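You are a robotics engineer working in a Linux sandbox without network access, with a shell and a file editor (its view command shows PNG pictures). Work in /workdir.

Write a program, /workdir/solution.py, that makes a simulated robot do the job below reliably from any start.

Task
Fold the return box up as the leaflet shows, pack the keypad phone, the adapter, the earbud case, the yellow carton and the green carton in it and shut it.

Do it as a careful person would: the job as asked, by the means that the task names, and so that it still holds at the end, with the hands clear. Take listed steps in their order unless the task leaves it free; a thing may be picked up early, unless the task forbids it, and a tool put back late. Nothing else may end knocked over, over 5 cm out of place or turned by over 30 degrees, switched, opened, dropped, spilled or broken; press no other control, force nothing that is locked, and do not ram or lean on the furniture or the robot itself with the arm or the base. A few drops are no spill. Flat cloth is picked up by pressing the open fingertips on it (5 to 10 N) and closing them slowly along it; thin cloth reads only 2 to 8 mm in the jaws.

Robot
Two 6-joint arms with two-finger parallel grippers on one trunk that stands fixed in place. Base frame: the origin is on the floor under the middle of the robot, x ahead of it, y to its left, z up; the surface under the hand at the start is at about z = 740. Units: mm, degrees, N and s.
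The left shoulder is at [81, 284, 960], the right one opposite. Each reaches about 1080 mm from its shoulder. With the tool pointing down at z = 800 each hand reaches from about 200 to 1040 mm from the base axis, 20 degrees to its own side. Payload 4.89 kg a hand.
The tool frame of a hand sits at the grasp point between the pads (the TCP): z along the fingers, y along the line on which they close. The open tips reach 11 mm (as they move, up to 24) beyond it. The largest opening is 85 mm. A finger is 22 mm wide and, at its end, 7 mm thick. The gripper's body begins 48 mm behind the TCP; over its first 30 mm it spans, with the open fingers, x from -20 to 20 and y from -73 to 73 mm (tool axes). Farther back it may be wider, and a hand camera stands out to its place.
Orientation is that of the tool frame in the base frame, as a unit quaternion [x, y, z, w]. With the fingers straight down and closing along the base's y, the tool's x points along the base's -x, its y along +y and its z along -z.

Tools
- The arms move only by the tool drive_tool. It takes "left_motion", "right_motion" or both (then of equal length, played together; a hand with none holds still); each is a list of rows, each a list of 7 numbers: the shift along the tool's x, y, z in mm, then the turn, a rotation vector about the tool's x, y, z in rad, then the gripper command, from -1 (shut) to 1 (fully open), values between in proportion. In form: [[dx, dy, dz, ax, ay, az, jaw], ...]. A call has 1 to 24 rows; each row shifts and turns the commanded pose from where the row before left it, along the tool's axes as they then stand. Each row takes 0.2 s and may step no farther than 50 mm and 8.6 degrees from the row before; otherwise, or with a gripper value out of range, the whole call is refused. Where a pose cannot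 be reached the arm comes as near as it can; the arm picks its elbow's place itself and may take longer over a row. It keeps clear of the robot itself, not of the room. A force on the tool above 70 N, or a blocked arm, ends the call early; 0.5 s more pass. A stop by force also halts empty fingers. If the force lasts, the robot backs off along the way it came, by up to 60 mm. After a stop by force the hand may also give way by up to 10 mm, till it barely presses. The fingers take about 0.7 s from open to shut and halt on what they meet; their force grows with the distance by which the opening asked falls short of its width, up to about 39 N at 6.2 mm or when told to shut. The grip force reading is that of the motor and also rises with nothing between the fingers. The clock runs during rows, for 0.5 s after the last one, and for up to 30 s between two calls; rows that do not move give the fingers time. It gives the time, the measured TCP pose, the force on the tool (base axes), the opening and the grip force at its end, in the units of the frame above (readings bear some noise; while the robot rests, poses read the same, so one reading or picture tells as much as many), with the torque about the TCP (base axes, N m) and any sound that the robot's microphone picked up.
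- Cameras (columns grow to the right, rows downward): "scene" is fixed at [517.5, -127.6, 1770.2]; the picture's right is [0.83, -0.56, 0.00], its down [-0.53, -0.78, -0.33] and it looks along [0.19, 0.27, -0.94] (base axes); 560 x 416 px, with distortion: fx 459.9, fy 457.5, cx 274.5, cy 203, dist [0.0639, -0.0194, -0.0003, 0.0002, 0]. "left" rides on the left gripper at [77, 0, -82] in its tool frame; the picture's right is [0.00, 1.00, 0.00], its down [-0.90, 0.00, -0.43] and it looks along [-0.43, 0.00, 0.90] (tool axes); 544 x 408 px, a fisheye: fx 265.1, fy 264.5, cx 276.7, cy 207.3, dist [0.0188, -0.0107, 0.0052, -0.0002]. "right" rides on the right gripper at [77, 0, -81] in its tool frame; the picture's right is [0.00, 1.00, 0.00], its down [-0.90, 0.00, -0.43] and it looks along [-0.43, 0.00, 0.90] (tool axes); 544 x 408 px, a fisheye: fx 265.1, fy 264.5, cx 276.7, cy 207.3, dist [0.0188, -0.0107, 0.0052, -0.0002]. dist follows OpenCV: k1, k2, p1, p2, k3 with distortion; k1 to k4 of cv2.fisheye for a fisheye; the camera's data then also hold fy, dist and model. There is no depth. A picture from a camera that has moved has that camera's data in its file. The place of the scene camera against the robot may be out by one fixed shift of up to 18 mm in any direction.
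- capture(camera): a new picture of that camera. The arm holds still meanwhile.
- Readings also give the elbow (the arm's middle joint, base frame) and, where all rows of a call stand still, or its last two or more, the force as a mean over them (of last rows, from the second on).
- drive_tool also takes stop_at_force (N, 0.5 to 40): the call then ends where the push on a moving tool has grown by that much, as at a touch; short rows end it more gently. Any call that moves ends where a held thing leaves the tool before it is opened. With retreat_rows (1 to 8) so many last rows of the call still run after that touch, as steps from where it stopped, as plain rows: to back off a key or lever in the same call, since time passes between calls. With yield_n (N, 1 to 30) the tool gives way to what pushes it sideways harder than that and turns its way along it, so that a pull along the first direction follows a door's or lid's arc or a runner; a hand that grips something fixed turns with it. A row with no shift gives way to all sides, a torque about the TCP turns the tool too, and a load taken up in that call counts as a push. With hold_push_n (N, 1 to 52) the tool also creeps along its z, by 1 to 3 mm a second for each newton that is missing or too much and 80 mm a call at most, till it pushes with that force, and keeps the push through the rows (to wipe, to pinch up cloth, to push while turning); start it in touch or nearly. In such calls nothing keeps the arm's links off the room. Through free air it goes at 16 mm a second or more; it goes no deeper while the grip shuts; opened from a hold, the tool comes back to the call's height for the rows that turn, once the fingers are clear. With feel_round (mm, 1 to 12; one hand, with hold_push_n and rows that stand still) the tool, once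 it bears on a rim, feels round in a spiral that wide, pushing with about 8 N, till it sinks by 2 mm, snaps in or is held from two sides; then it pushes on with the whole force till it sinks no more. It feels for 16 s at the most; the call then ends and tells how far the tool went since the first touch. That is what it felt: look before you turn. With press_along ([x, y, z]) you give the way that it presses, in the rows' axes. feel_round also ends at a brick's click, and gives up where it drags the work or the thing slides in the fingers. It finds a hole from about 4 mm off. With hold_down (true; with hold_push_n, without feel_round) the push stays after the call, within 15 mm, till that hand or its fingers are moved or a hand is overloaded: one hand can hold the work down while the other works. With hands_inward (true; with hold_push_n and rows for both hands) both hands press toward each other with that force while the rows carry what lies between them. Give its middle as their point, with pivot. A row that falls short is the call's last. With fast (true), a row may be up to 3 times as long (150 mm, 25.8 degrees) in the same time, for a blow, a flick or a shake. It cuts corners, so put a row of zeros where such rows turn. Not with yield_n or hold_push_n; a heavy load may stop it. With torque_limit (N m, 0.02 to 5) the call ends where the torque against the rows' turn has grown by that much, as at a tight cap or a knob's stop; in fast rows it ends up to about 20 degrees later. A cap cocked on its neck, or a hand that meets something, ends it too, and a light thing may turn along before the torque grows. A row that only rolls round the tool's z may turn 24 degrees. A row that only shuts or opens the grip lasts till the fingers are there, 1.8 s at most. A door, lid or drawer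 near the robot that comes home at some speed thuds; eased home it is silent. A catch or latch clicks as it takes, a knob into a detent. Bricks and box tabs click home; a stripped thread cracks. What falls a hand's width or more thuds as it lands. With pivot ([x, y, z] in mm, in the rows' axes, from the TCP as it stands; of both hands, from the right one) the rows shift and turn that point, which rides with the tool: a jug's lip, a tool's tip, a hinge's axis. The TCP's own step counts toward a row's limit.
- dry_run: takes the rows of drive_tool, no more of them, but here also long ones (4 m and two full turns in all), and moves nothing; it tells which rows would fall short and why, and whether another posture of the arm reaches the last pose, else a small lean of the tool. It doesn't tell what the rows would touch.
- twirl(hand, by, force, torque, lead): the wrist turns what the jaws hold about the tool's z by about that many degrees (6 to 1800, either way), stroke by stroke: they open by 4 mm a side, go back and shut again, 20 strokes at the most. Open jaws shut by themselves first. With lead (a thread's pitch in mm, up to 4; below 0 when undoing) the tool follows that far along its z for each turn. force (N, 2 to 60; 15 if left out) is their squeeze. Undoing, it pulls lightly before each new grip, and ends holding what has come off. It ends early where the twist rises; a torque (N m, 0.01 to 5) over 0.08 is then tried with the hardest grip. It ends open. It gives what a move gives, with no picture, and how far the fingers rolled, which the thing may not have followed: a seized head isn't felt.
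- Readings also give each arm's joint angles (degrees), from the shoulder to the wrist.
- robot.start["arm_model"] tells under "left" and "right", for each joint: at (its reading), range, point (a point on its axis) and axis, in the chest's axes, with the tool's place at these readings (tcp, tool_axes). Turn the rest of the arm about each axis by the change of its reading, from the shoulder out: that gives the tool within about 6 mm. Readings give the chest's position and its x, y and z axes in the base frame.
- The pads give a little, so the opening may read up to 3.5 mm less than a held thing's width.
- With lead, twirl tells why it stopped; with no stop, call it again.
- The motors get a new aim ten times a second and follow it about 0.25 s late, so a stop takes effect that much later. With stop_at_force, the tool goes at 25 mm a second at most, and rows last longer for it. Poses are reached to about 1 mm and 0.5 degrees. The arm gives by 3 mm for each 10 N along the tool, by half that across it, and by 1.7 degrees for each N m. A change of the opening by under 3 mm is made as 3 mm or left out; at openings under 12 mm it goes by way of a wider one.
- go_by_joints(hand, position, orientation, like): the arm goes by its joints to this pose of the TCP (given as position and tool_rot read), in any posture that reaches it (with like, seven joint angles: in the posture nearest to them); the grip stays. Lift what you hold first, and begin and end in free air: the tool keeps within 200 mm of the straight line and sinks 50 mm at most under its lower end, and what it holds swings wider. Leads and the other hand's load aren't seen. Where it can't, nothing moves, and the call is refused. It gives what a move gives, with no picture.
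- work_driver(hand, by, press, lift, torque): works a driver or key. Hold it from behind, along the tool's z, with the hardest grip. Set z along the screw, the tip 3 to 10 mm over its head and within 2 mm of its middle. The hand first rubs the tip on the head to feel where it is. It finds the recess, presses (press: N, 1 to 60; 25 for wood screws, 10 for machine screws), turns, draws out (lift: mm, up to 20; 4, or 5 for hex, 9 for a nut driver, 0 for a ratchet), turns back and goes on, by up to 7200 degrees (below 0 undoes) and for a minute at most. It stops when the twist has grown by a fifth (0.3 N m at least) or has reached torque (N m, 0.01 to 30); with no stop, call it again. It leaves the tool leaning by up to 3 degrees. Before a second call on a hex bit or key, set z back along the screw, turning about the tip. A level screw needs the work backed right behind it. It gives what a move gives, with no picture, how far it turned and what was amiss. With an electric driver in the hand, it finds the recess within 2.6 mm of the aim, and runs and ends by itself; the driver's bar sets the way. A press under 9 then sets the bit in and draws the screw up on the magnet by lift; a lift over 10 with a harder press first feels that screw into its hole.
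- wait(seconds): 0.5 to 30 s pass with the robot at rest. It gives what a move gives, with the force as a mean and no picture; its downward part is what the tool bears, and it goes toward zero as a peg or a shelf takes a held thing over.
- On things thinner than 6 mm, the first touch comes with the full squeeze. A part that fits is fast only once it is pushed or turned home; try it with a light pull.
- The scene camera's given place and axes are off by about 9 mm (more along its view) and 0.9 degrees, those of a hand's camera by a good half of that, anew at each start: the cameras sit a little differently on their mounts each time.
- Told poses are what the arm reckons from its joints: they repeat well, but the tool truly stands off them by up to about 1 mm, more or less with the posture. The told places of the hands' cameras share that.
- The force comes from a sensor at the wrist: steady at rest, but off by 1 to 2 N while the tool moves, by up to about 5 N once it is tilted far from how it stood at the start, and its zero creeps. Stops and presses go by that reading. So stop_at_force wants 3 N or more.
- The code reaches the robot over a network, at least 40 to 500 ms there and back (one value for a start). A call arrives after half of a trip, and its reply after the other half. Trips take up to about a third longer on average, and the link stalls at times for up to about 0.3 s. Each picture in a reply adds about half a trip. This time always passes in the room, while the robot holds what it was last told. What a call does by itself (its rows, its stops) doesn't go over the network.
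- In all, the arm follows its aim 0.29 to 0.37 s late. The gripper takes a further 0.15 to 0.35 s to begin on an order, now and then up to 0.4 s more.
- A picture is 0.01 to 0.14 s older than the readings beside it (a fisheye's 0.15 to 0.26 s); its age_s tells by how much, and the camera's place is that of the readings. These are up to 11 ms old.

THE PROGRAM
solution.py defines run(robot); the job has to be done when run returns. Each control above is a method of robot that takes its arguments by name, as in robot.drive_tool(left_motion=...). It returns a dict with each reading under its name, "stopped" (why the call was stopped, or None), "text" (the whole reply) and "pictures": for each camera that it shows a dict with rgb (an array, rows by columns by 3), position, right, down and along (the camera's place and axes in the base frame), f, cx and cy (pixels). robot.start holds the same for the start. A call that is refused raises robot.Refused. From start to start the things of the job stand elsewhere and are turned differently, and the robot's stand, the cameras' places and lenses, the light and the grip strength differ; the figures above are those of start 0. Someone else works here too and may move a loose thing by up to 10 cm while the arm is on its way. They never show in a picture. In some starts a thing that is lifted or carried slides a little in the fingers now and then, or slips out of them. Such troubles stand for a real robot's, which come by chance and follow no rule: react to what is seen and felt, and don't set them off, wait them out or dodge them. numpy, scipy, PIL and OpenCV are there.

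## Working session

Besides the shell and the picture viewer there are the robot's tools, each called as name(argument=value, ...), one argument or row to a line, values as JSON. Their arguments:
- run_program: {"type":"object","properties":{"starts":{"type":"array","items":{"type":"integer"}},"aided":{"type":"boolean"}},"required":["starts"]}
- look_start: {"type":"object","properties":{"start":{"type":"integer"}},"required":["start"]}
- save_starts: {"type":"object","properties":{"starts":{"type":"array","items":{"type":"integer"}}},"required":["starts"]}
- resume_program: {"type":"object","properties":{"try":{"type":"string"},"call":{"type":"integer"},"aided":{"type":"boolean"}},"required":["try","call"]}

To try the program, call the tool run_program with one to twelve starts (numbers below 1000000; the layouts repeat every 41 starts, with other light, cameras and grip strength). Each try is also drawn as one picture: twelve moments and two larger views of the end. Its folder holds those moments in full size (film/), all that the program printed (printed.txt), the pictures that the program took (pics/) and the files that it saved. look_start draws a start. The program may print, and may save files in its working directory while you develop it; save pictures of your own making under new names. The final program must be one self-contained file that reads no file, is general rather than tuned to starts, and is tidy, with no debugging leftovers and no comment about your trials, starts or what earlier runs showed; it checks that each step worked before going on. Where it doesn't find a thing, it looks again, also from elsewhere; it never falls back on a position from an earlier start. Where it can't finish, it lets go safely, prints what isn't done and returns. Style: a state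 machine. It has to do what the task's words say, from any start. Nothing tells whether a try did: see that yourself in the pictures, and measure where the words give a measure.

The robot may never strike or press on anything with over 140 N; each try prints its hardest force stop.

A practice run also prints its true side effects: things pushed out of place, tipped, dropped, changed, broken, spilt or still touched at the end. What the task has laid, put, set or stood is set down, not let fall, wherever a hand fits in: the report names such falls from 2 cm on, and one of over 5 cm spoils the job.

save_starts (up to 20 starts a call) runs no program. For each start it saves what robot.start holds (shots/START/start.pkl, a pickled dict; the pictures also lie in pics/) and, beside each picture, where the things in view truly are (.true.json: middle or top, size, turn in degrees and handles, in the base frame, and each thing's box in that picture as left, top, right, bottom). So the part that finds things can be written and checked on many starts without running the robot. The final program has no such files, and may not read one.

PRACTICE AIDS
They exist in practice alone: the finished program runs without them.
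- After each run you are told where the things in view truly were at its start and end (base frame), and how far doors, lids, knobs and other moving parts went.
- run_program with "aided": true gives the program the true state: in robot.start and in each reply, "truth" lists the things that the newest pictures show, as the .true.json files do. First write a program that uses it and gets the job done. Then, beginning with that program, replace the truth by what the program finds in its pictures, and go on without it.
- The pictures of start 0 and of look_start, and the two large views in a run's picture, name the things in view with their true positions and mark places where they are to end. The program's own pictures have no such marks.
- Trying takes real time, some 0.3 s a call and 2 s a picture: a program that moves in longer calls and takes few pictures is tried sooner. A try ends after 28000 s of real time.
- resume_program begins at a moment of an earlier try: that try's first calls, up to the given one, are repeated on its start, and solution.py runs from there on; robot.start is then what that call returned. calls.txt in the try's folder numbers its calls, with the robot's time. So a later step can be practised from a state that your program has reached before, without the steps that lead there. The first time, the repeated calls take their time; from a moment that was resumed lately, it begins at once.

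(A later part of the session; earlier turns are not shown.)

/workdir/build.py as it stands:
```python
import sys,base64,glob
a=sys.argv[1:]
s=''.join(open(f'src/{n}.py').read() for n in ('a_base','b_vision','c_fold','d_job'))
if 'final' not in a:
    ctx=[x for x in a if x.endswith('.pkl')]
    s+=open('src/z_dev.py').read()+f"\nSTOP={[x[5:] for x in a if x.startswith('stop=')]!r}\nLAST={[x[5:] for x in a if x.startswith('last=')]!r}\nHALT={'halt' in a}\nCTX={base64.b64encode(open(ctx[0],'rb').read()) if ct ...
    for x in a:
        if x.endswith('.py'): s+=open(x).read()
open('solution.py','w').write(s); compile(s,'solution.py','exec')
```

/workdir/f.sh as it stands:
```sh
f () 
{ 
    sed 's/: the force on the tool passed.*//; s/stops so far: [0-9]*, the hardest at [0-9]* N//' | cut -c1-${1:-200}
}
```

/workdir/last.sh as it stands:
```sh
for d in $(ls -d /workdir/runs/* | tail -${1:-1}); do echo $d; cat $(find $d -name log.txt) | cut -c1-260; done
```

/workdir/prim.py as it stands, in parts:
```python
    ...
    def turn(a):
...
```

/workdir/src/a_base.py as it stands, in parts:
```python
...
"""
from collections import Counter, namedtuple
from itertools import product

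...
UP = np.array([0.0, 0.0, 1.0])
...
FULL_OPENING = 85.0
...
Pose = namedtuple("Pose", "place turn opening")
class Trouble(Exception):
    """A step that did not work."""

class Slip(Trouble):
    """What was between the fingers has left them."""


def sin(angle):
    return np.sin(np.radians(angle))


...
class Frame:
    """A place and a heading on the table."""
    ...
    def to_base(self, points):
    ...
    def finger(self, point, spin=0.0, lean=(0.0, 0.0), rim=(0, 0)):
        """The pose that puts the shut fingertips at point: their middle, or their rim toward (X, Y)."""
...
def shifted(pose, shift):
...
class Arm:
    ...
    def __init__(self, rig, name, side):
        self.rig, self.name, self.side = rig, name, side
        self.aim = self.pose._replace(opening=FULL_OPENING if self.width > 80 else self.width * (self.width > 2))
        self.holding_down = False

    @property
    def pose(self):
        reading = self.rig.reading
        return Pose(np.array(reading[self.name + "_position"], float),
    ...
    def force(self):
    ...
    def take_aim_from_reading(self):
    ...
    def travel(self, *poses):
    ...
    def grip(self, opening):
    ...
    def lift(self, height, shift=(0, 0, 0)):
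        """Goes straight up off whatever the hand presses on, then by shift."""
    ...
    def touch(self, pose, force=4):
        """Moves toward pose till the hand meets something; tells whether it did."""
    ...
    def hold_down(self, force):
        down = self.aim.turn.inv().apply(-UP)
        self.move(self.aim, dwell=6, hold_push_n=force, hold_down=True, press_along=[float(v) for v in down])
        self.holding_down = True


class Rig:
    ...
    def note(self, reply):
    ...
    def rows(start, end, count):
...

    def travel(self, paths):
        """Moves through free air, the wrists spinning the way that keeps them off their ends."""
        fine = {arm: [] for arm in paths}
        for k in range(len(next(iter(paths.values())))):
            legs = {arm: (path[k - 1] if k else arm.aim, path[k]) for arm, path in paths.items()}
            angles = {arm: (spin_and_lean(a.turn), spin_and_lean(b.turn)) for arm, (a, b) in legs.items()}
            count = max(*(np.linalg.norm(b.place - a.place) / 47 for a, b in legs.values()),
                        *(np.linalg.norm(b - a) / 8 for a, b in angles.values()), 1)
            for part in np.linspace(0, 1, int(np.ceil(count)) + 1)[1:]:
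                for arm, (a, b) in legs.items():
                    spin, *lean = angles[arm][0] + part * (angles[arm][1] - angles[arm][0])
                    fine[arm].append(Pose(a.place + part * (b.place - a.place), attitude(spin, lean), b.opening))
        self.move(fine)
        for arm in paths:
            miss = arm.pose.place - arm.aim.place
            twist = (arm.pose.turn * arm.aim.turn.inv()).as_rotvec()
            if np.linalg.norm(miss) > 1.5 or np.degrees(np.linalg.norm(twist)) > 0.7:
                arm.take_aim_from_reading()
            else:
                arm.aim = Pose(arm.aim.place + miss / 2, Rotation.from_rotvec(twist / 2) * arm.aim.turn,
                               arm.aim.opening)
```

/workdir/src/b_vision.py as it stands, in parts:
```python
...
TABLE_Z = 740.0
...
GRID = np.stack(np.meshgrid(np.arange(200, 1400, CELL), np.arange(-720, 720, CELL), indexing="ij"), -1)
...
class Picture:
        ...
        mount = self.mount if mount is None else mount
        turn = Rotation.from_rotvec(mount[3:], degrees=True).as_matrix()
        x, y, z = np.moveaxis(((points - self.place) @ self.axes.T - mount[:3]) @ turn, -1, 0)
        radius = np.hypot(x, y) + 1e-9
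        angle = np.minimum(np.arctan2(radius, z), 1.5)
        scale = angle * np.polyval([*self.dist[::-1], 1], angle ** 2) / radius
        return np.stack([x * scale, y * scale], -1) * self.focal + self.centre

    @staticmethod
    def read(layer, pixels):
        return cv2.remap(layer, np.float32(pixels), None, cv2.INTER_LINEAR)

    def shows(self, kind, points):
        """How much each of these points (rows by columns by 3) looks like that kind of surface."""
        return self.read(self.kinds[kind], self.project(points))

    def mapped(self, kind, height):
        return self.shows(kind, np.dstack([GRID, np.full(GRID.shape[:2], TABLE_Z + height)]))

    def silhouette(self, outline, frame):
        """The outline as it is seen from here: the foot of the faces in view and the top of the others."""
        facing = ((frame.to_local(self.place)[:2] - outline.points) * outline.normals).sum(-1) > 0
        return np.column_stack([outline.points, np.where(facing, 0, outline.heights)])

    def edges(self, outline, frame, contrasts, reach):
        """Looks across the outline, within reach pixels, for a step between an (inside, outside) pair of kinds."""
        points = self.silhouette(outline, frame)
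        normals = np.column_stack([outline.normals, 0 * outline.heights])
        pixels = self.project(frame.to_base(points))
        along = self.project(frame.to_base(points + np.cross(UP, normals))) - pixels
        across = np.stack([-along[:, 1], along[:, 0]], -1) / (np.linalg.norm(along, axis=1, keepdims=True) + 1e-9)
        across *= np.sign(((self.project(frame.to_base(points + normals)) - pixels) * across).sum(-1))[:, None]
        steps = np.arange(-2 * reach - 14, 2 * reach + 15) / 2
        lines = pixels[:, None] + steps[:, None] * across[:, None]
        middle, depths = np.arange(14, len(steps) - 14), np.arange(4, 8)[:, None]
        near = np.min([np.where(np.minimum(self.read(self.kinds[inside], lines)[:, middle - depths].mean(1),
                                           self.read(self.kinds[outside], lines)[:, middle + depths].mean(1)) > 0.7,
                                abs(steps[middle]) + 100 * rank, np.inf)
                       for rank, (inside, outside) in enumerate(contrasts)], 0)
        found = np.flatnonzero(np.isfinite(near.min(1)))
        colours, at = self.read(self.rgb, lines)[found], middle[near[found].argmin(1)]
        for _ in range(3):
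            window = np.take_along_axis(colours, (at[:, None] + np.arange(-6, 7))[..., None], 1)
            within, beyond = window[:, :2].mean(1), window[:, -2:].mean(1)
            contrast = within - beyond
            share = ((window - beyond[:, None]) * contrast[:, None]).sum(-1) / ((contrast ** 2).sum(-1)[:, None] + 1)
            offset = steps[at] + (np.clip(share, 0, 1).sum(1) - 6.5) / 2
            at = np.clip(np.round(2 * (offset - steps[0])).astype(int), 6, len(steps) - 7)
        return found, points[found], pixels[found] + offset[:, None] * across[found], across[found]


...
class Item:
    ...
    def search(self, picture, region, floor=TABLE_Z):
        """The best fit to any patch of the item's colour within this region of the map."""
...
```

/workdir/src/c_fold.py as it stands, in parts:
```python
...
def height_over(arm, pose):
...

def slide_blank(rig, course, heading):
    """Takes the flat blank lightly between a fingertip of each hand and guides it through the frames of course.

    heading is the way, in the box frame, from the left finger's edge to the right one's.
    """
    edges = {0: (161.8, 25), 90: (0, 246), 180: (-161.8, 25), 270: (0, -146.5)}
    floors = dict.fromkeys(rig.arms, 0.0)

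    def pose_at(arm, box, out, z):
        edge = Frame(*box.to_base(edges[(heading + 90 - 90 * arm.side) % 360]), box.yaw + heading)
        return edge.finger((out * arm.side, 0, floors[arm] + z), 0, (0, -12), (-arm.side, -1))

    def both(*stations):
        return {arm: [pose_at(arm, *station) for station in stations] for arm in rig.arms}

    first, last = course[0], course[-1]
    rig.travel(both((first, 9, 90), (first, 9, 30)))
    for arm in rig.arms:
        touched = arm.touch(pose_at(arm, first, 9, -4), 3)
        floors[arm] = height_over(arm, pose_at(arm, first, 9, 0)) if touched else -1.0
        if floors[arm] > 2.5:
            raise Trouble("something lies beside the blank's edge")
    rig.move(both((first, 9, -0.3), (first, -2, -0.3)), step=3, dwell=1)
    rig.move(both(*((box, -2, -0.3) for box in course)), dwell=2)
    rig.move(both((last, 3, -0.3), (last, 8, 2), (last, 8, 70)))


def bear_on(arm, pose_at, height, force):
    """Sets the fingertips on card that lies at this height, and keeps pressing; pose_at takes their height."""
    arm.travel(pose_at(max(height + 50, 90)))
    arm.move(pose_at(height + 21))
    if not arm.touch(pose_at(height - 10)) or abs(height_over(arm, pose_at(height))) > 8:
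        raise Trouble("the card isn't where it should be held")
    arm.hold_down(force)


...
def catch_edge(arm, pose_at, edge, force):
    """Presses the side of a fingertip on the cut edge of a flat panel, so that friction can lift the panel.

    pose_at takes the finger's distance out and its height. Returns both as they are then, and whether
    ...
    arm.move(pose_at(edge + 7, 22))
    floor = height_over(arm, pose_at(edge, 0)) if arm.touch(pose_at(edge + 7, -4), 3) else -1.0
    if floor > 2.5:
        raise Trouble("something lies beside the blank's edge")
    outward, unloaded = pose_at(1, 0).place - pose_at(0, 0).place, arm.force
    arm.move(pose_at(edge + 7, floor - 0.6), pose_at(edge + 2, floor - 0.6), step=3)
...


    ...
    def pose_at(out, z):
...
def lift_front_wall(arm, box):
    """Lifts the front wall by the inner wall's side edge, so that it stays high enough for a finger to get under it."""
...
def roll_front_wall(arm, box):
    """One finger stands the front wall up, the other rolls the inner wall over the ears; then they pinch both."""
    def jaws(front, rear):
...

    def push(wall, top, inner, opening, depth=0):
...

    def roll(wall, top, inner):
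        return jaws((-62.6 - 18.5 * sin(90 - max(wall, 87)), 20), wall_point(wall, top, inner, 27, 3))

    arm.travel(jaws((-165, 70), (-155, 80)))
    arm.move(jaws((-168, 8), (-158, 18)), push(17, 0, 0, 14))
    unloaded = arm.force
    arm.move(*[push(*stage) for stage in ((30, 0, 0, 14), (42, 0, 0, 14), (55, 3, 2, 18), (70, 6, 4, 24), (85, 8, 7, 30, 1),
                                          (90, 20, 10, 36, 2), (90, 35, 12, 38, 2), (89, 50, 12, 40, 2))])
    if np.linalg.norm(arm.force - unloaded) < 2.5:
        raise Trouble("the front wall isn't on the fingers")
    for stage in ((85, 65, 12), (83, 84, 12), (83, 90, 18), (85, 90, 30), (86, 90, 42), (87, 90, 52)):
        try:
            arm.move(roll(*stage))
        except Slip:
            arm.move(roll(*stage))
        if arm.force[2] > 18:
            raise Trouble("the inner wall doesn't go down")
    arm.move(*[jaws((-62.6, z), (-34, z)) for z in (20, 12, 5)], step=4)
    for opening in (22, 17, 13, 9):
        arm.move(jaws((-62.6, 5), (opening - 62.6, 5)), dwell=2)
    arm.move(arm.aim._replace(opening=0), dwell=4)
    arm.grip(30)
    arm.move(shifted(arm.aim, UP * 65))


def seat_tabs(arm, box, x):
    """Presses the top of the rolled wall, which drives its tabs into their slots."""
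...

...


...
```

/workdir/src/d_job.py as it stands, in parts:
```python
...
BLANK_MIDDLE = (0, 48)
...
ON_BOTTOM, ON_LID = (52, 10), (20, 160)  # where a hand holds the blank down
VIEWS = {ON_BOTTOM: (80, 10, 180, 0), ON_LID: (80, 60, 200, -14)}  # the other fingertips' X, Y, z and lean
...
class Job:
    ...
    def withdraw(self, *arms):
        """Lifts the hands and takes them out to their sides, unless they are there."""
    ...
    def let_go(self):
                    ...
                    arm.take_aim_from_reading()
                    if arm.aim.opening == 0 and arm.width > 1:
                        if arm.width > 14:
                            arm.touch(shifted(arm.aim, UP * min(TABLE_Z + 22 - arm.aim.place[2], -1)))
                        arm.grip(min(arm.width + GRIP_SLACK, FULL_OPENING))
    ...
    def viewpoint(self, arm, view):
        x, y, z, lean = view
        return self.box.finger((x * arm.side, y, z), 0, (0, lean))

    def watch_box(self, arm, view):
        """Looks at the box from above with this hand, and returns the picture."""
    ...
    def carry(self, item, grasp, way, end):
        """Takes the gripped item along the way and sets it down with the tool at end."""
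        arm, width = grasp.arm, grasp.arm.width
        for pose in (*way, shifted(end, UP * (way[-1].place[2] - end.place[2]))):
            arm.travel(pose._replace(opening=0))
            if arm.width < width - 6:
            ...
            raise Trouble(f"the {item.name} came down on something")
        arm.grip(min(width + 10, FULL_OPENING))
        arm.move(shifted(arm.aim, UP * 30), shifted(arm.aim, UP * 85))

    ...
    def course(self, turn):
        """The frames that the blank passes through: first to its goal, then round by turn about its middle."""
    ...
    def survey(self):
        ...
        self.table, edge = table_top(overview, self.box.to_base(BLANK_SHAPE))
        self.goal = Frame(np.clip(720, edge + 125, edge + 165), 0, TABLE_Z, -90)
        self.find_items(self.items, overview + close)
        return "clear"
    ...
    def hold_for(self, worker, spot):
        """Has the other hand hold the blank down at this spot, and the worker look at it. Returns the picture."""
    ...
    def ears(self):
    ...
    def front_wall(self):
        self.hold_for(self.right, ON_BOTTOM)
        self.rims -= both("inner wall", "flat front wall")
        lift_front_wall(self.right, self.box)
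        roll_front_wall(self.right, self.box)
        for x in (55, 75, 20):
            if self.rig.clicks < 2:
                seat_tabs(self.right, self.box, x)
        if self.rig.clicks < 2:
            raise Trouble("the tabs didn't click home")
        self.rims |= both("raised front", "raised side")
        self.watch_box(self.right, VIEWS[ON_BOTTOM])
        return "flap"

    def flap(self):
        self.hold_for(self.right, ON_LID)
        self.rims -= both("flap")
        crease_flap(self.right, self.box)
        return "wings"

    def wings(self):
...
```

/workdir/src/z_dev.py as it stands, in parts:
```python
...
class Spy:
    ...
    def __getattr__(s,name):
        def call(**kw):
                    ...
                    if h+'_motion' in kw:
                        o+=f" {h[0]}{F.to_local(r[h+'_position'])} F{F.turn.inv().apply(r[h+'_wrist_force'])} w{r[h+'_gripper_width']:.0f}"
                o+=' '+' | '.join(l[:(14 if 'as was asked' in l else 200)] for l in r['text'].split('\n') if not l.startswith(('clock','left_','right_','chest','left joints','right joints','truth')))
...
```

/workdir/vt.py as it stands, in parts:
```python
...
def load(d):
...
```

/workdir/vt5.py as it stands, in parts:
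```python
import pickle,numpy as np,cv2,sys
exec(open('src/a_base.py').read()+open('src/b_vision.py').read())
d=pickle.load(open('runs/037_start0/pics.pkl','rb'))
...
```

View /workdir/v/a.png

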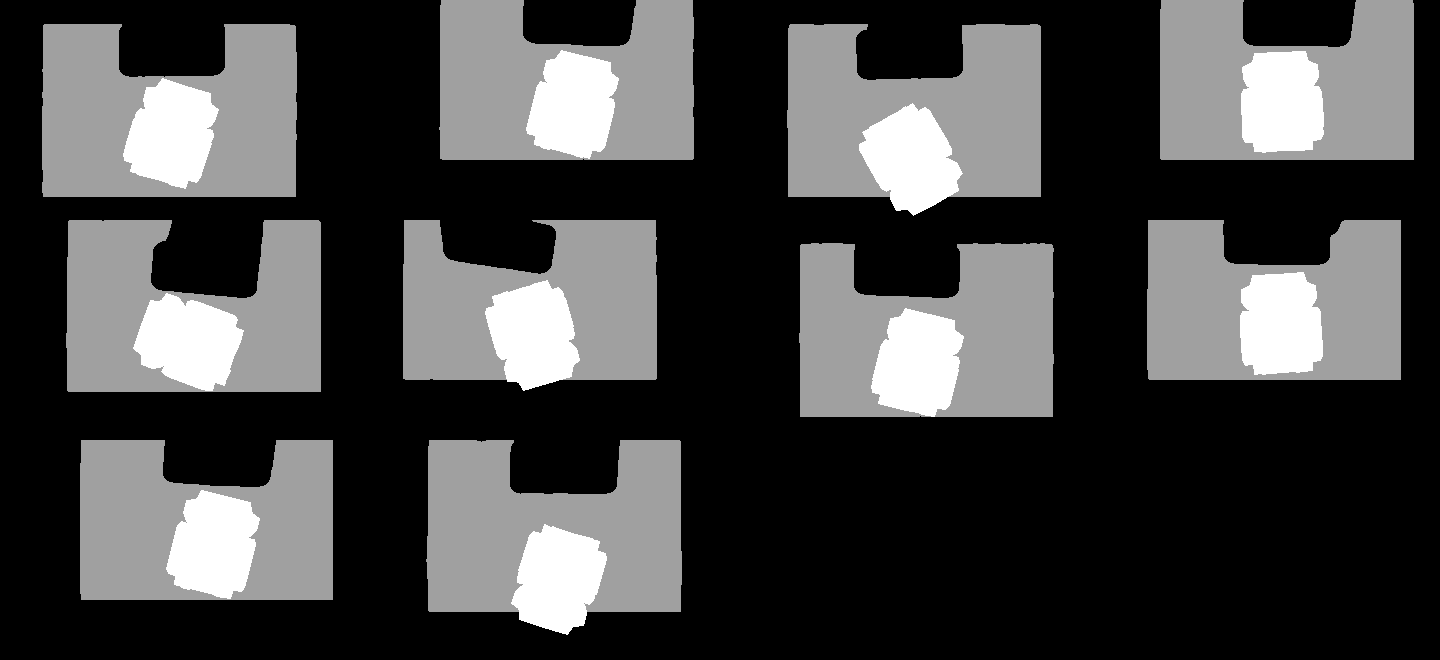

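```bash
cd /workdir; cat > ed.py <<'E'
def sub(f,a,b):
    f={'a':'src/a_base.py','b':'src/b_vision.py','c':'src/c_fold.py','d':'src/d_job.py','z':'src/z_dev.py'}[f]
    s=open(f).read(); assert s.count(a)==1,(f,a,s.count(a)); open(f,'w').write(s.replace(a,b))
def between(f,a,b,new):
    f={'a':'src/a_base.py','b':'src/b_vision.py','c':'src/c_fold.py','d':'src/d_job.py','z':'src/z_dev.py'}[f]
    s=open(f).read(); assert s.count(a)==1,(f,a,s.count(a)); i=s.index(a); j=s.index(b,i) if b else len(s); open(f,'w').write(s[:i]+new+s[j:])
E
python - <<'E'
from ed import *
sub('a','from collections import Counter, namedtuple\n','import re\nfrom collections import Counter, namedtuple\n')
sub('a','''        self.holding_down = False

    @property
    def pose''','''        self.holding_down = False
        self.load = None  # the item that is being carried

    @property
    def pose''')
between('a','    @staticmethod\n    def rows(','    def travel(self, paths):','''    @staticmethod
    def row(start, end):
        return [float(value) for value in (*start.turn.inv().apply(end.place - start.place),
                                           *(start.turn.inv() * end.turn).as_rotvec(),
                                           np.clip(2 * end.opening / FULL_OPENING - 1, -1, 1))]

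    @staticmethod
    def stations(paths, step):
        """For each arm, the poses at which its rows end."""
        stations = {arm: [] for arm in paths}
        for k in range(len(next(iter(paths.values())))):
            legs = {arm: (path[k - 1] if k else arm.aim, path[k]) for arm, path in paths.items()}
            spins = {arm: (a.turn.inv() * b.turn).as_rotvec() for arm, (a, b) in legs.items()}
            count = max(*(np.linalg.norm(b.place - a.place) / step for a, b in legs.values()),
                        *(np.degrees(np.linalg.norm(spin)) / 8.4 for spin in spins.values()), 1)
            for arm, (a, b) in legs.items():
                stations[arm] += [Pose(a.place + part * (b.place - a.place),
                                       a.turn * Rotation.from_rotvec(part * spins[arm]), b.opening)
                                  for part in np.linspace(0, 1, int(np.ceil(count - 1e-6)) + 1)[1:]]
        return stations

    def move(self, paths, step=48.0, dwell=0, **options):
        """Moves the arms together through their poses; tells whether a touch ended the move."""
        ahead = {arm: [*path, *path[-1:] * dwell] for arm, path in paths.items()}
        while all(ahead.values()):
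            ahead = self.stations(ahead, step)
            motions = {arm.name + "_motion": [self.row(*leg) for leg in zip([arm.aim, *path], path[:24])]
                       for arm, path in ahead.items()}
            reply = self.note(self.robot.drive_tool(**motions, **options))
            stopped, short = reply["stopped"] or "", "out of reach" in reply["text"]
            row = re.search(r"row (\\d+)", stopped)
            for arm, path in ahead.items():
                done = min(int(row[1]) if row else 24, len(path))
                line = path[done - 1].place - arm.aim.place
                if "on the row's line" in stopped and len(paths[arm]) == 1 and line @ line > 0.01:
                    part = (arm.pose.place - arm.aim.place) @ line / (line @ line)
                    arm.aim = path[done - 1]._replace(place=arm.aim.place + part * line)
                else:
                    arm.aim = path[done - 1]
                    if stopped or short or "hold_push_n" in options:
                        arm.take_aim_from_reading()
                ahead[arm] = path[done:]
            if short:
                raise Trouble("a pose is out of reach")
            if "left the tool" in stopped:
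                for arm in paths:
                    if arm.load:
                        raise Trouble(f"the {arm.load.name} slipped out of the fingers")
            elif stopped:
                if "stop_at_force" not in options:
                    raise Trouble("the arm was stopped: " + stopped)
                return True
        return False

''')
between('a','class Slip(Trouble)','def sin(','')
sub('a','''        self.move(self.aim, dwell=6,''','''        self.move(self.aim, dwell=6,''')

between('c','    first, last = course[0], course[-1]','def bear_on','''    first, last = course[0], course[-1]
    rig.travel(both((first, 9, 90), (first, 9, 25)))
    for arm in rig.arms:
        floors[arm] = feel_table(arm, lambda z: pose_at(arm, first, 9, z))
    rig.move(both((first, 9, 1), (first, -2, 1)), step=3, dwell=1)
    rig.move(both(*((box, -2, 1) for box in course)), dwell=2)
    rig.move(both((last, 3, 1), (last, 8, 3), (last, 8, 70)))


''')
sub('c','''def slide_blank(rig''','''def feel_table(arm, pose_at):
    """The height at which the fingertips meet the table; 0 beyond its edge. pose_at takes their height."""
    floor = height_over(arm, pose_at(0)) if arm.touch(pose_at(-4), 3) else 0.0
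    if floor > 2.5:
        raise Trouble("something lies beside the blank's edge")
    return floor


def slide_blank(rig''')
sub('c','''    floor = height_over(arm, pose_at(edge, 0)) if arm.touch(pose_at(edge + 7, -4), 3) else -1.0
    if floor > 2.5:
        raise Trouble("something lies beside the blank's edge")
''','''    floor = feel_table(arm, lambda z: pose_at(edge + 7, z))
''')
between('c','    def roll(wall, top, inner):','def seat_tabs','''    arm.travel(jaws((-165, 70), (-155, 80)))
    arm.move(jaws((-168, 8), (-158, 18)), push(17, 0, 0, 14))
    unloaded = arm.force
    arm.move(*[push(*stage) for stage in ((30, 0, 0, 14), (42, 0, 0, 14), (55, 3, 2, 18), (70, 6, 4, 24), (85, 8, 7, 30, 1),
                                          (90, 20, 10, 36, 2), (90, 35, 12, 38, 2), (89, 50, 12, 40, 2))])
    if np.linalg.norm(arm.force - unloaded) < 2.5:
        raise Trouble("the front wall isn't on the fingers")
    for front, *rear in ((-64.5, -30, 53), (-64.5, -34, 49), (-64.5, -37, 49), (-64.5, -36, 43), (-64, -35, 36.5),
                         (-63.6, -35, 30), (-63.6, -36.5, 25), (-63.6, -39.5, 21.5)):
        arm.move(jaws((front, 20), rear))
        if arm.force[2] > 28:
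            raise Trouble("the inner wall doesn't go down")
    arm.move(*[jaws((-62.6, z), (-34, z)) for z in (20, 12, 5)], step=4)
    for opening, front, rear in ((23, 5, 5), (19, 6, 8), (15, 7, 9.5), (11, 8, 9), (0, 8, 8)):
        arm.move(jaws((-62.6, front), (max(opening, 9) - 62.6, rear))._replace(opening=opening), dwell=3)
    arm.grip(30)
    arm.move(shifted(arm.aim, UP * 65))


''')
sub('d','''        self.hold_for(self.right, ON_BOTTOM)
        self.rims -= both("inner wall", "flat front wall")
        lift_front_wall(self.right, self.box)
        roll_front_wall(self.right, self.box)
        for x in (55, 75, 20):
            if self.rig.clicks < 2:
                seat_tabs(self.right, self.box, x)
        if self.rig.clicks < 2:
            raise Trouble("the tabs didn't click home")
        self.rims |= both("raised front", "raised side")
        self.watch_box(self.right, VIEWS[ON_BOTTOM])
        return "flap"
''','''        if self.rig.clicks < 2:
            self.hold_for(self.right, ON_BOTTOM)
            self.rims -= both("inner wall", "flat front wall")
            lift_front_wall(self.right, self.box)
            roll_front_wall(self.right, self.box)
        for x in (55, 75, 20):
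            if self.rig.clicks < 2:
                seat_tabs(self.right, self.box, x)
        if self.rig.clicks < 2:
            raise Trouble("the tabs didn't click home")
        self.rims |= both("raised front", "raised side")
        self.watch_box(self.right, VIEWS[ON_BOTTOM])
        return "flap"
''')
sub('d','''        x, y, z, lean = view
        return self.box.finger((x * arm.side, y, z), 0, (0, lean))
''','''        x, y, z, lean = view
        squared = Frame(*self.box.to_base(BLANK_MIDDLE), self.goal.yaw)
        return squared.finger((x * arm.side, y - BLANK_MIDDLE[1], z), 0, (0, lean))
''')
sub('d','''        self.goal = Frame(np.clip(720, edge + 125, edge + 165), 0, TABLE_Z, -90)
''','''        behind = GRID[~self.table & (GRID[..., 0] > edge + 200) & (abs(GRID[..., 1]) < 160), 0].min(initial=np.inf)
        self.goal = Frame(max(edge + 75, min(max(edge + 95, 620), behind - 300)), 0, TABLE_Z, -90)
''')
sub('d','''        arm, width = grasp.arm, grasp.arm.width
        for pose''','''        arm, width = grasp.arm, grasp.arm.width
        arm.load = item
        for pose''')
sub('d','''        arm.grip(min(width + 10, FULL_OPENING))
''','''        arm.load = None
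        arm.grip(min(width + 10, FULL_OPENING))
''')
sub('d','''                    if arm.aim.opening == 0 and arm.width > 1:
                        if arm.width > 14:
''','''                    loaded, arm.load = arm.load and arm.width > 14, None
                    if arm.aim.opening == 0 and arm.width > 1:
                        if loaded:
''')
E
ls runs/049_start44/ | grep ctx; python build.py runs/049_start44/ctx_173.pkl last=front_wall halt
```

```text
ctx_0.pkl
ctx_140.pkl
ctx_173.pkl
ctx_220.pkl
ctx_265.pkl
ctx_29.pkl
ctx_310.pkl
ctx_355.pkl
ctx_40.pkl
ctx_53.pkl
ctx_64.pkl
ctx_75.pkl
ctx_86.pkl
ctx_91.pkl
```

resume_program(
  try="runs/049_start44",
  call=173,
  aided=true,
)

```text
start 44: the program ran to its end; ended at 373 s after 40 calls; force stops 0; side effects: return box is still touched; picture: runs/050_start44/film.png
truly, at the start (base frame, mm): return box middle [774.0, -126.0, 741.0], turned -104.0 degrees; keypad phone middle [771.0, -413.0, 748.0], turned -79.0 degrees; return box inside top [776.0, -126.0, 743.0], turned -104.0 degrees; adapter middle [882.0, 188.0, 749.0], turned -85.0 degrees; earbud case middle [889.0, 78.0, 749.0], turned -6.0 degrees; yellow carton middle [830.0, -327.0, 749.0], turned 122.0 degrees; green carton middle [675.0, 118.0, 748.0], turned 93.0 degrees; return box right front ear middle [660.0, -244.0, 741.0], turned to 0.0 degrees (shut 90.0, open 0.0); return box right side middle [740.0, -264.0, 741.0], turned to 0.0 degrees (shut 90.0, open 0.0); return box wall top middle [672.0, -100.0, 741.0], turned to -0.0 degrees (shut 90.0, open 0.0); return box inner wall middle [650.0, -95.0, 741.0], turned to -0.0 degrees (shut 90.0, open 0.0); return box front wall middle [695.0, -106.0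, 741.0], turned to -0.0 degrees (shut 90.0, open 0.0); return box right back ear middle [819.0, -283.0, 741.0], turned to 0.0 degrees (shut 90.0, open 0.0); return box left front ear middle [728.0, 32.0, 741.0], turned to 0.0 degrees (shut 90.0, open 0.0); return box back wall middle [853.0, -145.0, 741.0], turned to -0.0 degrees (shut 90.0, open 0.0); return box right lid wing middle [898.0, -292.0, 741.0], turned to 0.0 degrees (shut 90.0, open 0.0)
truly, at the end (base frame, mm): return box middle [730.0, 0.0, 741.0], turned -91.0 degrees; keypad phone middle [771.0, -413.0, 748.0], turned -79.0 degrees; return box inside top [732.0, 0.0, 743.0], turned -91.0 degrees; adapter middle [879.0, 236.0, 749.0], turned -85.0 degrees; earbud case middle [796.0, 241.0, 749.0], turned -7.0 degrees; yellow carton middle [887.0, -412.0, 749.0], turned 122.0 degrees; green carton middle [676.0, 240.0, 748.0], turned 93.0 degrees; return box inner wall middle [651.0, 2.0, 790.0], turned to 34.2 degrees (shut 90.0, open 0.0); return box left back ear middle [790.0, 98.0, 762.0], turned to 86.7 degrees (shut 90.0, open 0.0); return box left side middle [732.0, 122.0, 762.0], turned to 89.4 degrees (shut 90.0, open 0.0); return box wall top middle [638.0, 2.0, 771.0], turned to 55.6 degrees (shut 90.0, open 0.0); return box left front ear middle [672.0, 97.0, 762.0], turned to 85.0 degrees (shut 90.0, open 0.0); return box front wall middle [653.0, 1.0, 754.0], turned to 38.6 degrees (shut 90.0, open 0.0); return box back wall middle [811.0, -1.0, 741.0], turned to 0.2 degrees (shut 90.0, open 0.0); return box right front ear middle [669.0, -95.0, 762.0], turned to 84.9 degrees (shut 90.0, open 0.0); return box right side middle [728.0, -121.0, 762.0], turned to 89.3 degrees (shut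 90.0, open 0.0)
truly, parts that move: return box right front ear turns from 90 (shut) to 0 (open) degrees: 0 at the start, -77.7 to 155.2 on the way, 84.9 at the end; return box right side turns from 90 (shut) to 0 (open) degrees: 0 at the start, 0 to 160.5 on the way, 89.3 at the end; return box wall top turns from 90 (shut) to 0 (open) degrees: -0 at the start, -0.1 to 98.6 on the way, 55.6 at the end; return box inner wall turns from 90 (shut) to 0 (open) degrees: -0 at the start, -0 to 63.4 on the way, 34.2 at the end; return box front wall turns from 90 (shut) to 0 (open) degrees: -0 at the start, -0 to 93.4 on the way, 38.6 at the end; return box right back ear turns from 90 (shut) to 0 (open) degrees: 0 at the start, -77.7 to 157.1 on the way, 87 at the end; return box left front ear turns from 90 (shut) to 0 (open) degrees: 0 at the start, -78 to 155.8 on the way, 85 at the end; return box back wall turns from 90 (shut) to 0 (open) degrees: -0 at the start, -0 to 0.2 on the way, 0.2 at the end
```

```bash
cd /workdir; . ./f.sh; bash last.sh | grep -v -E "look|withdraw|bear_on" | sed 's/roll_front_wall//; s/; the commanded pose.*one//' | f 170
```

```text
/workdir/runs/050_start44
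=== front_wall after call 173 [0] box [728.3 -0.1 740.0 -90.0]
174 [312] watch_box  r[79.4 9.4 204.2] F[-0.6 0.4 -0.9] w0  RBE=87 box[-1.1 1.7]-0.0
177 [316] catch_edge  r[135.0 -136.4 94.4] F[-0.3 1.1 0.1] w0  
178 [318] catch_edge  r[135.1 -136.2 46.3] F[-0.7 0.1 0.4] w0  
179 [320] feel_table  r[135.0 -138.2 22.3] F[-1.2 -3.0 -1.4] w0 stopped in row 
180 [321] catch_edge  r[131.3 -137.8 23.0] F[3.9 -4.7 1.1] w0  
181 [322] catch_edge  r[126.8 -136.6 23.8] F[11.5 -4.3 4.8] w0  
182 [328] lift_front_wall  r[141.0 -109.6 125.1] F[-0.3 0.0 -0.4] w0  FW=35
183 [330]   r[40.3 -177.1 93.9] F[-1.5 1.0 -1.2] w14  
184 [331]   r[40.2 -162.4 29.0] F[-1.7 0.4 -1.6] w14  
185 [333]   r[39.7 -62.2 63.9] F[-1.1 -2.2 4.4] w39  FW=93 IW=13 LFE=118 RFE=119 WT=38
186 [335]   r[40.0 -61.5 54.7] F[-0.8 -0.3 5.4] w50  LFE=114 RFE=117 WT=49
187 [336]   r[39.8 -62.6 53.9] F[-1.3 2.7 6.0] w44  FW=90 LFE=99 RFE=98 WT=59
188 [338]   r[39.8 -65.1 53.5] F[-1.4 2.8 6.2] w42  FW=87 IW=11 LFE=95 RFE=95 WT=62
189 [340]   r[39.5 -63.0 52.3] F[-1.3 2.6 6.1] w38  LFE=93 LS=85 RFE=93 RS=85 WT=76
190 [341]   r[39.7 -59.9 51.7] F[-0.1 1.3 4.9] w34  LFE=91 LS=89 RFE=91 RS=89 WT=90
191 [342]   r[39.5 -55.9 51.3] F[-1.0 0.5 7.2] w32  IW=13 WT=98
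192 [344]   r[39.8 -52.7 51.8] F[-2.3 -0.3 9.9] w28  IW=21
193 [346]   r[39.9 -50.7 50.5] F[-1.6 2.0 10.1] w26  IW=32
194 [348]   r[39.7 -46.3 32.9] F[-0.8 0.7 7.6] w30  IW=50 LS=91 RS=91
195 [349]   r[39.9 -48.6 30.0] F[-3.6 4.0 2.3] w25  IW=59
196 [351]   r[40.2 -51.7 31.1] F[-2.7 10.3 -2.1] w23  
197 [352]   r[40.1 -54.4 31.8] F[-3.7 13.6 -5.4] w23  IW=61 WT=96 box[-1.4 0.7]-1.0
198 [354]   r[40.2 -53.7 32.4] F[-2.2 16.1 -4.7] w22   box[-1.4 0.7]-1.0
199 [356]   r[40.2 -52.2 33.6] F[-4.7 17.4 -2.1] w22  IW=63 box[-0.4 0.7]-1.0
200 [358] grip  r[40.4 -51.0 35.0] F[-0.9 2.3 2.9] w31  IW=54 WT=94 box[-0.4 0.7]-1.0
201 [359]   r[40.1 -58.5 96.9] F[-0.8 0.2 -0.6] w30  FW=50 IW=35 LFE=87 RFE=87 WT=57 box[-0.4 0.7]-1.0
202 [360] seat_tabs  r[54.9 -52.2 93.7] F[-0.8 -0.4 0.0] w0   box[-0.4 0.7]-1.0
203 [361] seat_tabs  r[54.8 -52.2 80.2] F[0.4 0.6 2.4] w0  FW=38 IW=38 WT=63 box[-0.4 0.7]-1.0
204 [363] seat_tabs  r[54.8 -51.5 64.0] F[-0.2 1.5 4.0] w0  FW=24 IW=48 LFE=84 RFE=84 WT=80 box[-0.4 0.7]-1.0
205 [364] seat_tabs  r[55.0 -52.3 93.3] F[-0.3 0.3 -0.1] w0  FW=38 IW=35 LS=89 RS=89 WT=57 box[-0.4 0.7]-1.0
206 [365] seat_tabs  r[75.0 -52.1 93.7] F[-0.9 0.0 0.6] w0   box[-0.4 0.7]-1.0
207 [366] seat_tabs  r[74.9 -51.5 79.7] F[-0.4 -0.2 0.6] w0   box[-0.4 0.7]-1.0
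208 [367] seat_tabs  r[75.4 -52.0 62.1] F[-0.5 -0.6 0.3] w0   box[-0.4 0.7]-1.0
209 [368] seat_tabs  r[74.6 -52.5 93.6] F[-0.5 0.0 -0.1] w0   box[-0.4 0.7]-1.0
210 [369] seat_tabs  r[20.2 -52.0 93.9] F[-0.0 -0.2 0.1] w0   box[-0.4 0.7]-1.0
211 [370] seat_tabs  r[19.7 -51.5 80.2] F[-0.2 0.1 0.6] w0   box[-0.4 0.7]-1.0
212 [372] seat_tabs  r[20.2 -51.9 61.7] F[-1.0 0.0 0.4] w0   box[-0.4 0.7]-1.0
213 [373] seat_tabs  r[20.2 -52.2 94.8] F[-0.7 -0.2 -0.5] w0   box[-0.4 0.7]-1.0
!!! the tabs didn't click home
END 372.7 FW=38 IW=35 LBE=87 LFE=84 LS=89 RBE=87 RFE=84 RS=89 WT=57
```

```bash
cd /workdir; python - <<'E'
from ed import *
between('c','''    arm.move(*[jaws((-62.6, z), (-34, z)) for z in (20, 12, 5)], step=4)''','''    arm.grip(30)
    arm.move(shifted(arm.aim, UP * 65))''','''    arm.move(*[jaws((-62.6, z), (-34, z)) for z in (20, 12, 4)], step=4)
    for opening in (22, 17, 13):
        arm.move(jaws((-62.6, 4), (opening - 62.6, 4)), dwell=2)
    for _ in range(4):
        level = jaws((-62.6, 4), (-53.6, 4))._replace(opening=0)
        arm.move(level, dwell=4)
        if arm.width < 12:
            break
        arm.move(jaws((-62.6, 4), (-53.8, 5.8))._replace(opening=0), dwell=2)
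''')
sub('z','''w{r[h+'_gripper_width']:.0f}"''','''w{r[h+'_gripper_width']:.0f}"+(f" g{r[h+'_grip_force']:.0f}" if r[h+'_gripper_width']>2 and r[h+'_grip_force']>3 else '')''')
E
python build.py runs/049_start44/ctx_173.pkl last=front_wall halt
```

```text
(no output)
```

resume_program(
  try="runs/049_start44",
  call=173,
  aided=true,
)

```text
start 44: the program ran to its end; ended at 390 s after 49 calls; force stops 0; side effects: return box is still touched; picture: runs/051_start44/film.png
truly, at the start (base frame, mm): return box middle [774.0, -126.0, 741.0], turned -104.0 degrees; keypad phone middle [771.0, -413.0, 748.0], turned -79.0 degrees; return box inside top [776.0, -126.0, 743.0], turned -104.0 degrees; adapter middle [882.0, 188.0, 749.0], turned -85.0 degrees; earbud case middle [889.0, 78.0, 749.0], turned -6.0 degrees; yellow carton middle [830.0, -327.0, 749.0], turned 122.0 degrees; green carton middle [675.0, 118.0, 748.0], turned 93.0 degrees; return box right front ear middle [660.0, -244.0, 741.0], turned to 0.0 degrees (shut 90.0, open 0.0); return box right side middle [740.0, -264.0, 741.0], turned to 0.0 degrees (shut 90.0, open 0.0); return box wall top middle [672.0, -100.0, 741.0], turned to -0.0 degrees (shut 90.0, open 0.0); return box inner wall middle [650.0, -95.0, 741.0], turned to -0.0 degrees (shut 90.0, open 0.0); return box front wall middle [695.0, -106.0, 741.0], turned to -0.0 degrees (shut 90.0, open 0.0); return box right back ear middle [819.0, -283.0, 741.0], turned to 0.0 degrees (shut 90.0, open 0.0); return box left front ear middle [728.0, 32.0, 741.0], turned to 0.0 degrees (shut 90.0, open 0.0); return box back wall middle [853.0, -145.0, 741.0], turned to -0.0 degrees (shut 90.0, open 0.0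); return box right lid wing middle [898.0, -292.0, 741.0], turned to 0.0 degrees (shut 90.0, open 0.0)
truly, at the end (base frame, mm): return box middle [731.0, 0.0, 741.0], turned -91.0 degrees; keypad phone middle [771.0, -413.0, 748.0], turned -79.0 degrees; return box inside top [732.0, 0.0, 743.0], turned -91.0 degrees; adapter middle [879.0, 236.0, 749.0], turned -85.0 degrees; earbud case middle [796.0, 241.0, 749.0], turned -7.0 degrees; yellow carton middle [887.0, -412.0, 749.0], turned 122.0 degrees; return box inner wall middle [665.0, 1.0, 784.0], turned to 58.6 degrees (shut 90.0, open 0.0); return box left back ear middle [791.0, 98.0, 761.0], turned to 86.7 degrees (shut 90.0, open 0.0); return box left side middle [732.0, 122.0, 762.0], turned to 90.6 degrees (shut 90.0, open 0.0); return box wall top middle [645.0, 2.0, 776.0], turned to 57.0 degrees (shut 90.0, open 0.0); return box left front ear middle [674.0, 97.0, 762.0], turned to 87.4 degrees (shut 90.0, open 0.0); return box front wall middle [657.0, 1.0, 757.0], turned to 50.2 degrees (shut 90.0, open 0.0); return box back wall middle [812.0, -1.0, 741.0], turned to 0.2 degrees (shut 90.0, open 0.0); return box right front ear middle [671.0, -94.0, 762.0], turned to 87.4 degrees (shut 90.0, open 0.0); return box right side middle [729.0, -121.0, 762.0], turned to 90.6 degrees (shut 90.0, open 0.0); return box right back ear middle [788.0, -98.0, 762.0], turned to 86.9 degrees (shut 90.0, open 0.0)
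truly, parts that move: return box right front ear turns from 90 (shut) to 0 (open) degrees: 0 at the start, 0 to 120 on the way, 87.4 at the end; return box right side turns from 90 (shut) to 0 (open) degrees: 0 at the start, 0 to 91 on the way, 90.6 at the end; return box wall top turns from 90 (shut) to 0 (open) degrees: -0 at the start, -0.1 to 99 on the way, 57 at the end; return box inner wall turns from 90 (shut) to 0 (open) degrees: -0 at the start, -0 to 101.1 on the way, 58.6 at the end; return box front wall turns from 90 (shut) to 0 (open) degrees: -0 at the start, -0 to 93.5 on the way, 50.2 at the end; return box right back ear turns from 90 (shut) to 0 (open) degrees: 0 at the start, 0 to 87 on the way, 86.9 at the end; return box left front ear turns from 90 (shut) to 0 (open) degrees: 0 at the start, 0 to 118.4 on the way, 87.4 at the end; return box back wall turns from 90 (shut) to 0 (open) degrees: -0 at the start, -0 to 0.2 on the way, 0.2 at the end
```

```bash
cd /workdir; . ./f.sh; bash last.sh | sed -n '/^192 /,$p' | grep -v -E "look|withdraw|bear_on" | sed 's/roll_front_wall//; s/; the commanded pose.*one//' | f 170
```

```text
192 [344]   r[40.1 -52.2 53.0] F[0.5 -0.8 12.0] w29  IW=16 WT=99
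193 [345]   r[40.4 -50.2 51.7] F[0.7 1.2 12.3] w25  IW=28 RFE=93
194 [347]   r[40.0 -46.3 31.9] F[0.2 2.8 6.9] w29  IW=49 LFE=92
195 [348]   r[40.0 -48.2 30.2] F[-0.5 6.8 2.5] w26 g7  IW=57 LFE=90 RFE=90
196 [350]   r[40.1 -49.4 30.6] F[-1.7 10.0 1.2] w24 g12  FW=88 IW=60 WT=97
197 [352]   r[40.2 -50.3 30.8] F[-4.3 14.6 0.1] w23 g19  IW=65 WT=94
198 [354]   r[40.2 -52.6 30.9] F[-3.6 13.1 0.5] w20 g17  IW=79 WT=85 box[-1.4 0.5]-1.0
199 [356]   r[40.4 -58.5 29.6] F[-2.2 11.7 0.0] w17 g21  IW=91 WT=77 box[-1.4 0.5]-1.0
200 [358]   r[40.3 -54.2 31.8] F[-0.5 7.0 4.8] w16 g20   box[-1.4 0.5]-1.0
201 [359]   r[40.2 -59.0 30.7] F[-1.4 12.5 1.0] w15 g18  IW=100 WT=72 box[-1.4 0.5]-1.0
202 [361]   r[40.5 -55.4 32.0] F[-0.9 3.6 4.7] w14 g15   box[-1.4 0.5]-1.0
203 [363]   r[40.4 -58.9 30.7] F[-2.9 10.3 2.4] w15 g18   box[-1.4 0.5]-1.0
204 [365]   r[40.4 -55.4 32.0] F[-0.7 3.4 5.6] w14 g15   box[-1.4 0.5]-1.0
205 [366]   r[40.3 -58.9 30.9] F[-2.5 12.1 2.1] w15 g18  WT=70 box[-1.4 0.5]-1.0
206 [368] grip  r[40.6 -58.2 31.1] F[0.5 2.4 1.5] w30  IW=84 WT=72 box[-1.4 0.5]-1.0
207 [370]   r[40.4 -63.5 94.3] F[-1.0 0.4 -0.5] w30  FW=51 IW=59 LFE=88 RFE=88 WT=57 box[-0.4 0.5]-1.0
208 [372] seat_tabs  r[55.6 -52.3 95.0] F[-1.0 -0.2 0.0] w0   box[-0.4 0.5]-1.0
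209 [373] seat_tabs  r[54.7 -52.0 80.3] F[-0.3 -0.1 0.3] w0   box[-0.4 0.5]-1.0
210 [374] seat_tabs  r[54.6 -51.6 68.4] F[-0.7 -0.6 2.0] w0 stopped in row IW=63 WT=61 box[-0.4 0.5]-1.0
211 [376] seat_tabs  r[54.6 -52.0 67.6] F[1.2 -1.2 14.9] w0   box[-0.4 0.5]-1.0
212 [377] seat_tabs  r[55.1 -52.9 93.5] F[-0.8 -0.2 -0.3] w0  IW=59 WT=57 box[-0.4 0.5]-1.0
213 [378] seat_tabs  r[74.0 -52.4 92.4] F[-0.4 0.7 0.0] w0   box[-0.4 0.5]-1.0
214 [380] seat_tabs  r[75.2 -52.2 80.1] F[-0.7 0.2 0.7] w0   box[-0.4 0.5]-1.0
215 [381] seat_tabs  r[75.3 -51.4 68.3] F[-1.6 0.1 2.2] w0 stopped in row IW=63 WT=61 box[-0.4 1.5]-1.0
216 [383] seat_tabs  r[75.5 -51.5 67.7] F[0.7 -1.2 15.0] w0   box[-0.4 1.5]-1.0
217 [384] seat_tabs  r[75.8 -52.0 93.8] F[-0.3 0.4 0.2] w0  IW=59 WT=57 box[-0.4 1.5]-1.0
218 [385] seat_tabs  r[20.3 -51.5 93.9] F[-0.2 -0.1 0.2] w0   box[-0.4 1.5]-1.0
219 [386] seat_tabs  r[20.6 -52.4 80.0] F[-0.8 -0.1 0.7] w0   box[-0.4 1.5]-1.0
220 [388] seat_tabs  r[19.8 -51.4 68.3] F[-0.2 0.9 1.9] w0 stopped in row IW=63 WT=61 box[-0.4 1.5]-1.0
221 [389] seat_tabs  r[19.8 -51.7 67.6] F[0.9 -1.3 12.8] w0   box[-0.4 1.5]-1.0
222 [390] seat_tabs  r[20.3 -52.5 93.0] F[-0.6 0.2 -0.2] w0  IW=59 WT=57 box[-0.4 1.5]-1.0
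!!! the tabs didn't click home
END 390.0 FW=51 IW=59 LBE=87 LFE=88 LS=91 RBE=87 RFE=88 RS=91 WT=57
```

```bash
cd /workdir; python - <<'E'
from ed import *
between('c','''    arm.move(*[jaws((-62.6, z), (-34, z)) for z in (20, 12, 4)], step=4)''','''def seat_tabs''','''    arm.move(*[jaws((-62.6, z), (-34, z)) for z in (20, 12, 4)], step=4)


def pinch_front_wall(arm, helper, box):
    """Squeezes the inner wall home. Its tabs scrape over the bottom, so a weak grip needs the other hand's help."""
    def helping(z, opening):
        return box.finger((80 * helper.side, -63.5 + max(opening, 13) / 2, z), 90 * helper.side,
                          (12 * helper.side, 0), (helper.side, 0))._replace(opening=opening)

    for opening in (22, 17, 13, 0):
        pose = box.jaws(40 * arm.side, (-62.6, 4), (max(opening, 9) - 62.6, 4), arm.side)
        arm.move(pose._replace(opening=opening), dwell=3)
    hands = [arm]
    if arm.width > 11.5:
        hands.append(helper)
        arm.move(pose._replace(place=arm.pose.place, opening=0))
        helper.lift(70)
        helper.travel(helping(75, 34))
        helper.move(shifted(helping(75, 34), box.turn.apply([0, -3, 0])), helping(4, 30), step=15)
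        helper.move(helping(4, 20), dwell=3)
        helper.move(helping(4, 0), dwell=5)
        arm.rig.move({hand: [shifted(hand.aim, box.turn.apply([0, -2, 0]))] for hand in hands}, dwell=5)
    home = arm.width < 11.5
    arm.rig.move({hand: [hand.pose._replace(opening=30)] for hand in hands}, dwell=2)
    arm.rig.move({hand: [shifted(hand.aim, UP * 65)] for hand in hands})
    if not home:
        raise Trouble("the inner wall doesn't go home")


''')
sub('c','rolls the inner wall over the ears; then they pinch both."""','rolls the inner wall over the ears."""')
sub('d','''            roll_front_wall(self.right, self.box)
''','''            roll_front_wall(self.right, self.box)
            pinch_front_wall(self.right, self.left, self.box)
            if not self.left.holding_down:
                self.withdraw(self.left)
''')
E
python build.py runs/049_start44/ctx_173.pkl last=front_wall halt
```

```text
(no output)
```

resume_program(
  try="runs/049_start44",
  call=173,
  aided=true,
)

```text
start 44: the program ran to its end; ended at 385 s after 44 calls; force stops 0; side effects: none; picture: runs/052_start44/film.png
truly, at the start (base frame, mm): return box middle [774.0, -126.0, 741.0], turned -104.0 degrees; keypad phone middle [771.0, -413.0, 748.0], turned -79.0 degrees; return box inside top [776.0, -126.0, 743.0], turned -104.0 degrees; adapter middle [882.0, 188.0, 749.0], turned -85.0 degrees; earbud case middle [889.0, 78.0, 749.0], turned -6.0 degrees; yellow carton middle [830.0, -327.0, 749.0], turned 122.0 degrees; green carton middle [675.0, 118.0, 748.0], turned 93.0 degrees; return box right front ear middle [660.0, -244.0, 741.0], turned to 0.0 degrees (shut 90.0, open 0.0); return box right side middle [740.0, -264.0, 741.0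], turned to 0.0 degrees (shut 90.0, open 0.0); return box wall top middle [672.0, -100.0, 741.0], turned to -0.0 degrees (shut 90.0, open 0.0); return box inner wall middle [650.0, -95.0, 741.0], turned to -0.0 degrees (shut 90.0, open 0.0); return box front wall middle [695.0, -106.0, 741.0], turned to -0.0 degrees (shut 90.0, open 0.0); return box right back ear middle [819.0, -283.0, 741.0], turned to 0.0 degrees (shut 90.0, open 0.0); return box left front ear middle [728.0, 32.0, 741.0], turned to 0.0 degrees (shut 90.0, open 0.0); return box back wall middle [853.0, -145.0, 741.0], turned to -0.0 degrees (shut 90.0, open 0.0); return box right lid wing middle [898.0, -292.0, 741.0], turned to 0.0 degrees (shut 90.0, open 0.0)
truly, at the end (base frame, mm): return box middle [729.0, 2.0, 742.0], turned -89.0 degrees; keypad phone middle [771.0, -413.0, 748.0], turned -79.0 degrees; return box inside top [731.0, 2.0, 743.0], turned -89.0 degrees; adapter middle [879.0, 236.0, 749.0], turned -85.0 degrees; earbud case middle [796.0, 241.0, 749.0], turned -7.0 degrees; yellow carton middle [887.0, -412.0, 749.0], turned 122.0 degrees; green carton middle [676.0, 240.0, 748.0], turned 93.0 degrees; return box right side middle [732.0, -119.0, 762.0], turned to 90.9 degrees (shut 90.0, open 0.0); return box right back ear middle [790.0, -94.0, 762.0], turned to 86.8 degrees (shut 90.0, open 0.0); return box wall top middle [672.0, 1.0, 783.0], turned to 81.1 degrees (shut 90.0, open 0.0); return box right front ear middle [674.0, -94.0, 762.0], turned to 89.5 degrees (shut 90.0, open 0.0); return box inner wall middle [676.0, 1.0, 764.0], turned to 97.7 degrees (shut 90.0, open 0.0); return box front wall middle [668.0, 1.0, 762.0], turned to 89.4 degrees (shut 90.0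, open 0.0); return box back wall middle [811.0, 4.0, 742.0], turned to -0.0 degrees (shut 90.0, open 0.0); return box right lid wing middle [892.0, -126.0, 742.0], turned to 0.1 degrees (shut 90.0, open 0.0); return box left back ear middle [786.0, 102.0, 762.0], turned to 86.5 degrees (shut 90.0, open 0.0)
truly, parts that move: return box right front ear turns from 90 (shut) to 0 (open) degrees: 0 at the start, 0 to 117.5 on the way, 89.5 at the end; return box right side turns from 90 (shut) to 0 (open) degrees: 0 at the start, 0 to 91 on the way, 90.9 at the end; return box wall top turns from 90 (shut) to 0 (open) degrees: -0 at the start, -0 to 98.9 on the way, 81.1 at the end; return box inner wall turns from 90 (shut) to 0 (open) degrees: -0 at the start, -0 to 109 on the way, 97.7 at the end; return box front wall turns from 90 (shut) to 0 (open) degrees: -0 at the start, -0 to 93.2 on the way, 89.4 at the end; return box right back ear turns from 90 (shut) to 0 (open) degrees: 0 at the start, 0 to 87 on the way, 86.8 at the end; return box left front ear turns from 90 (shut) to 0 (open) degrees: 0 at the start, 0 to 115.2 on the way, 89.5 at the end; return box back wall turns from 90 (shut) to 0 (open) degrees: -0 at the start, -0 to 0.4 on the way, -0 at the end
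```

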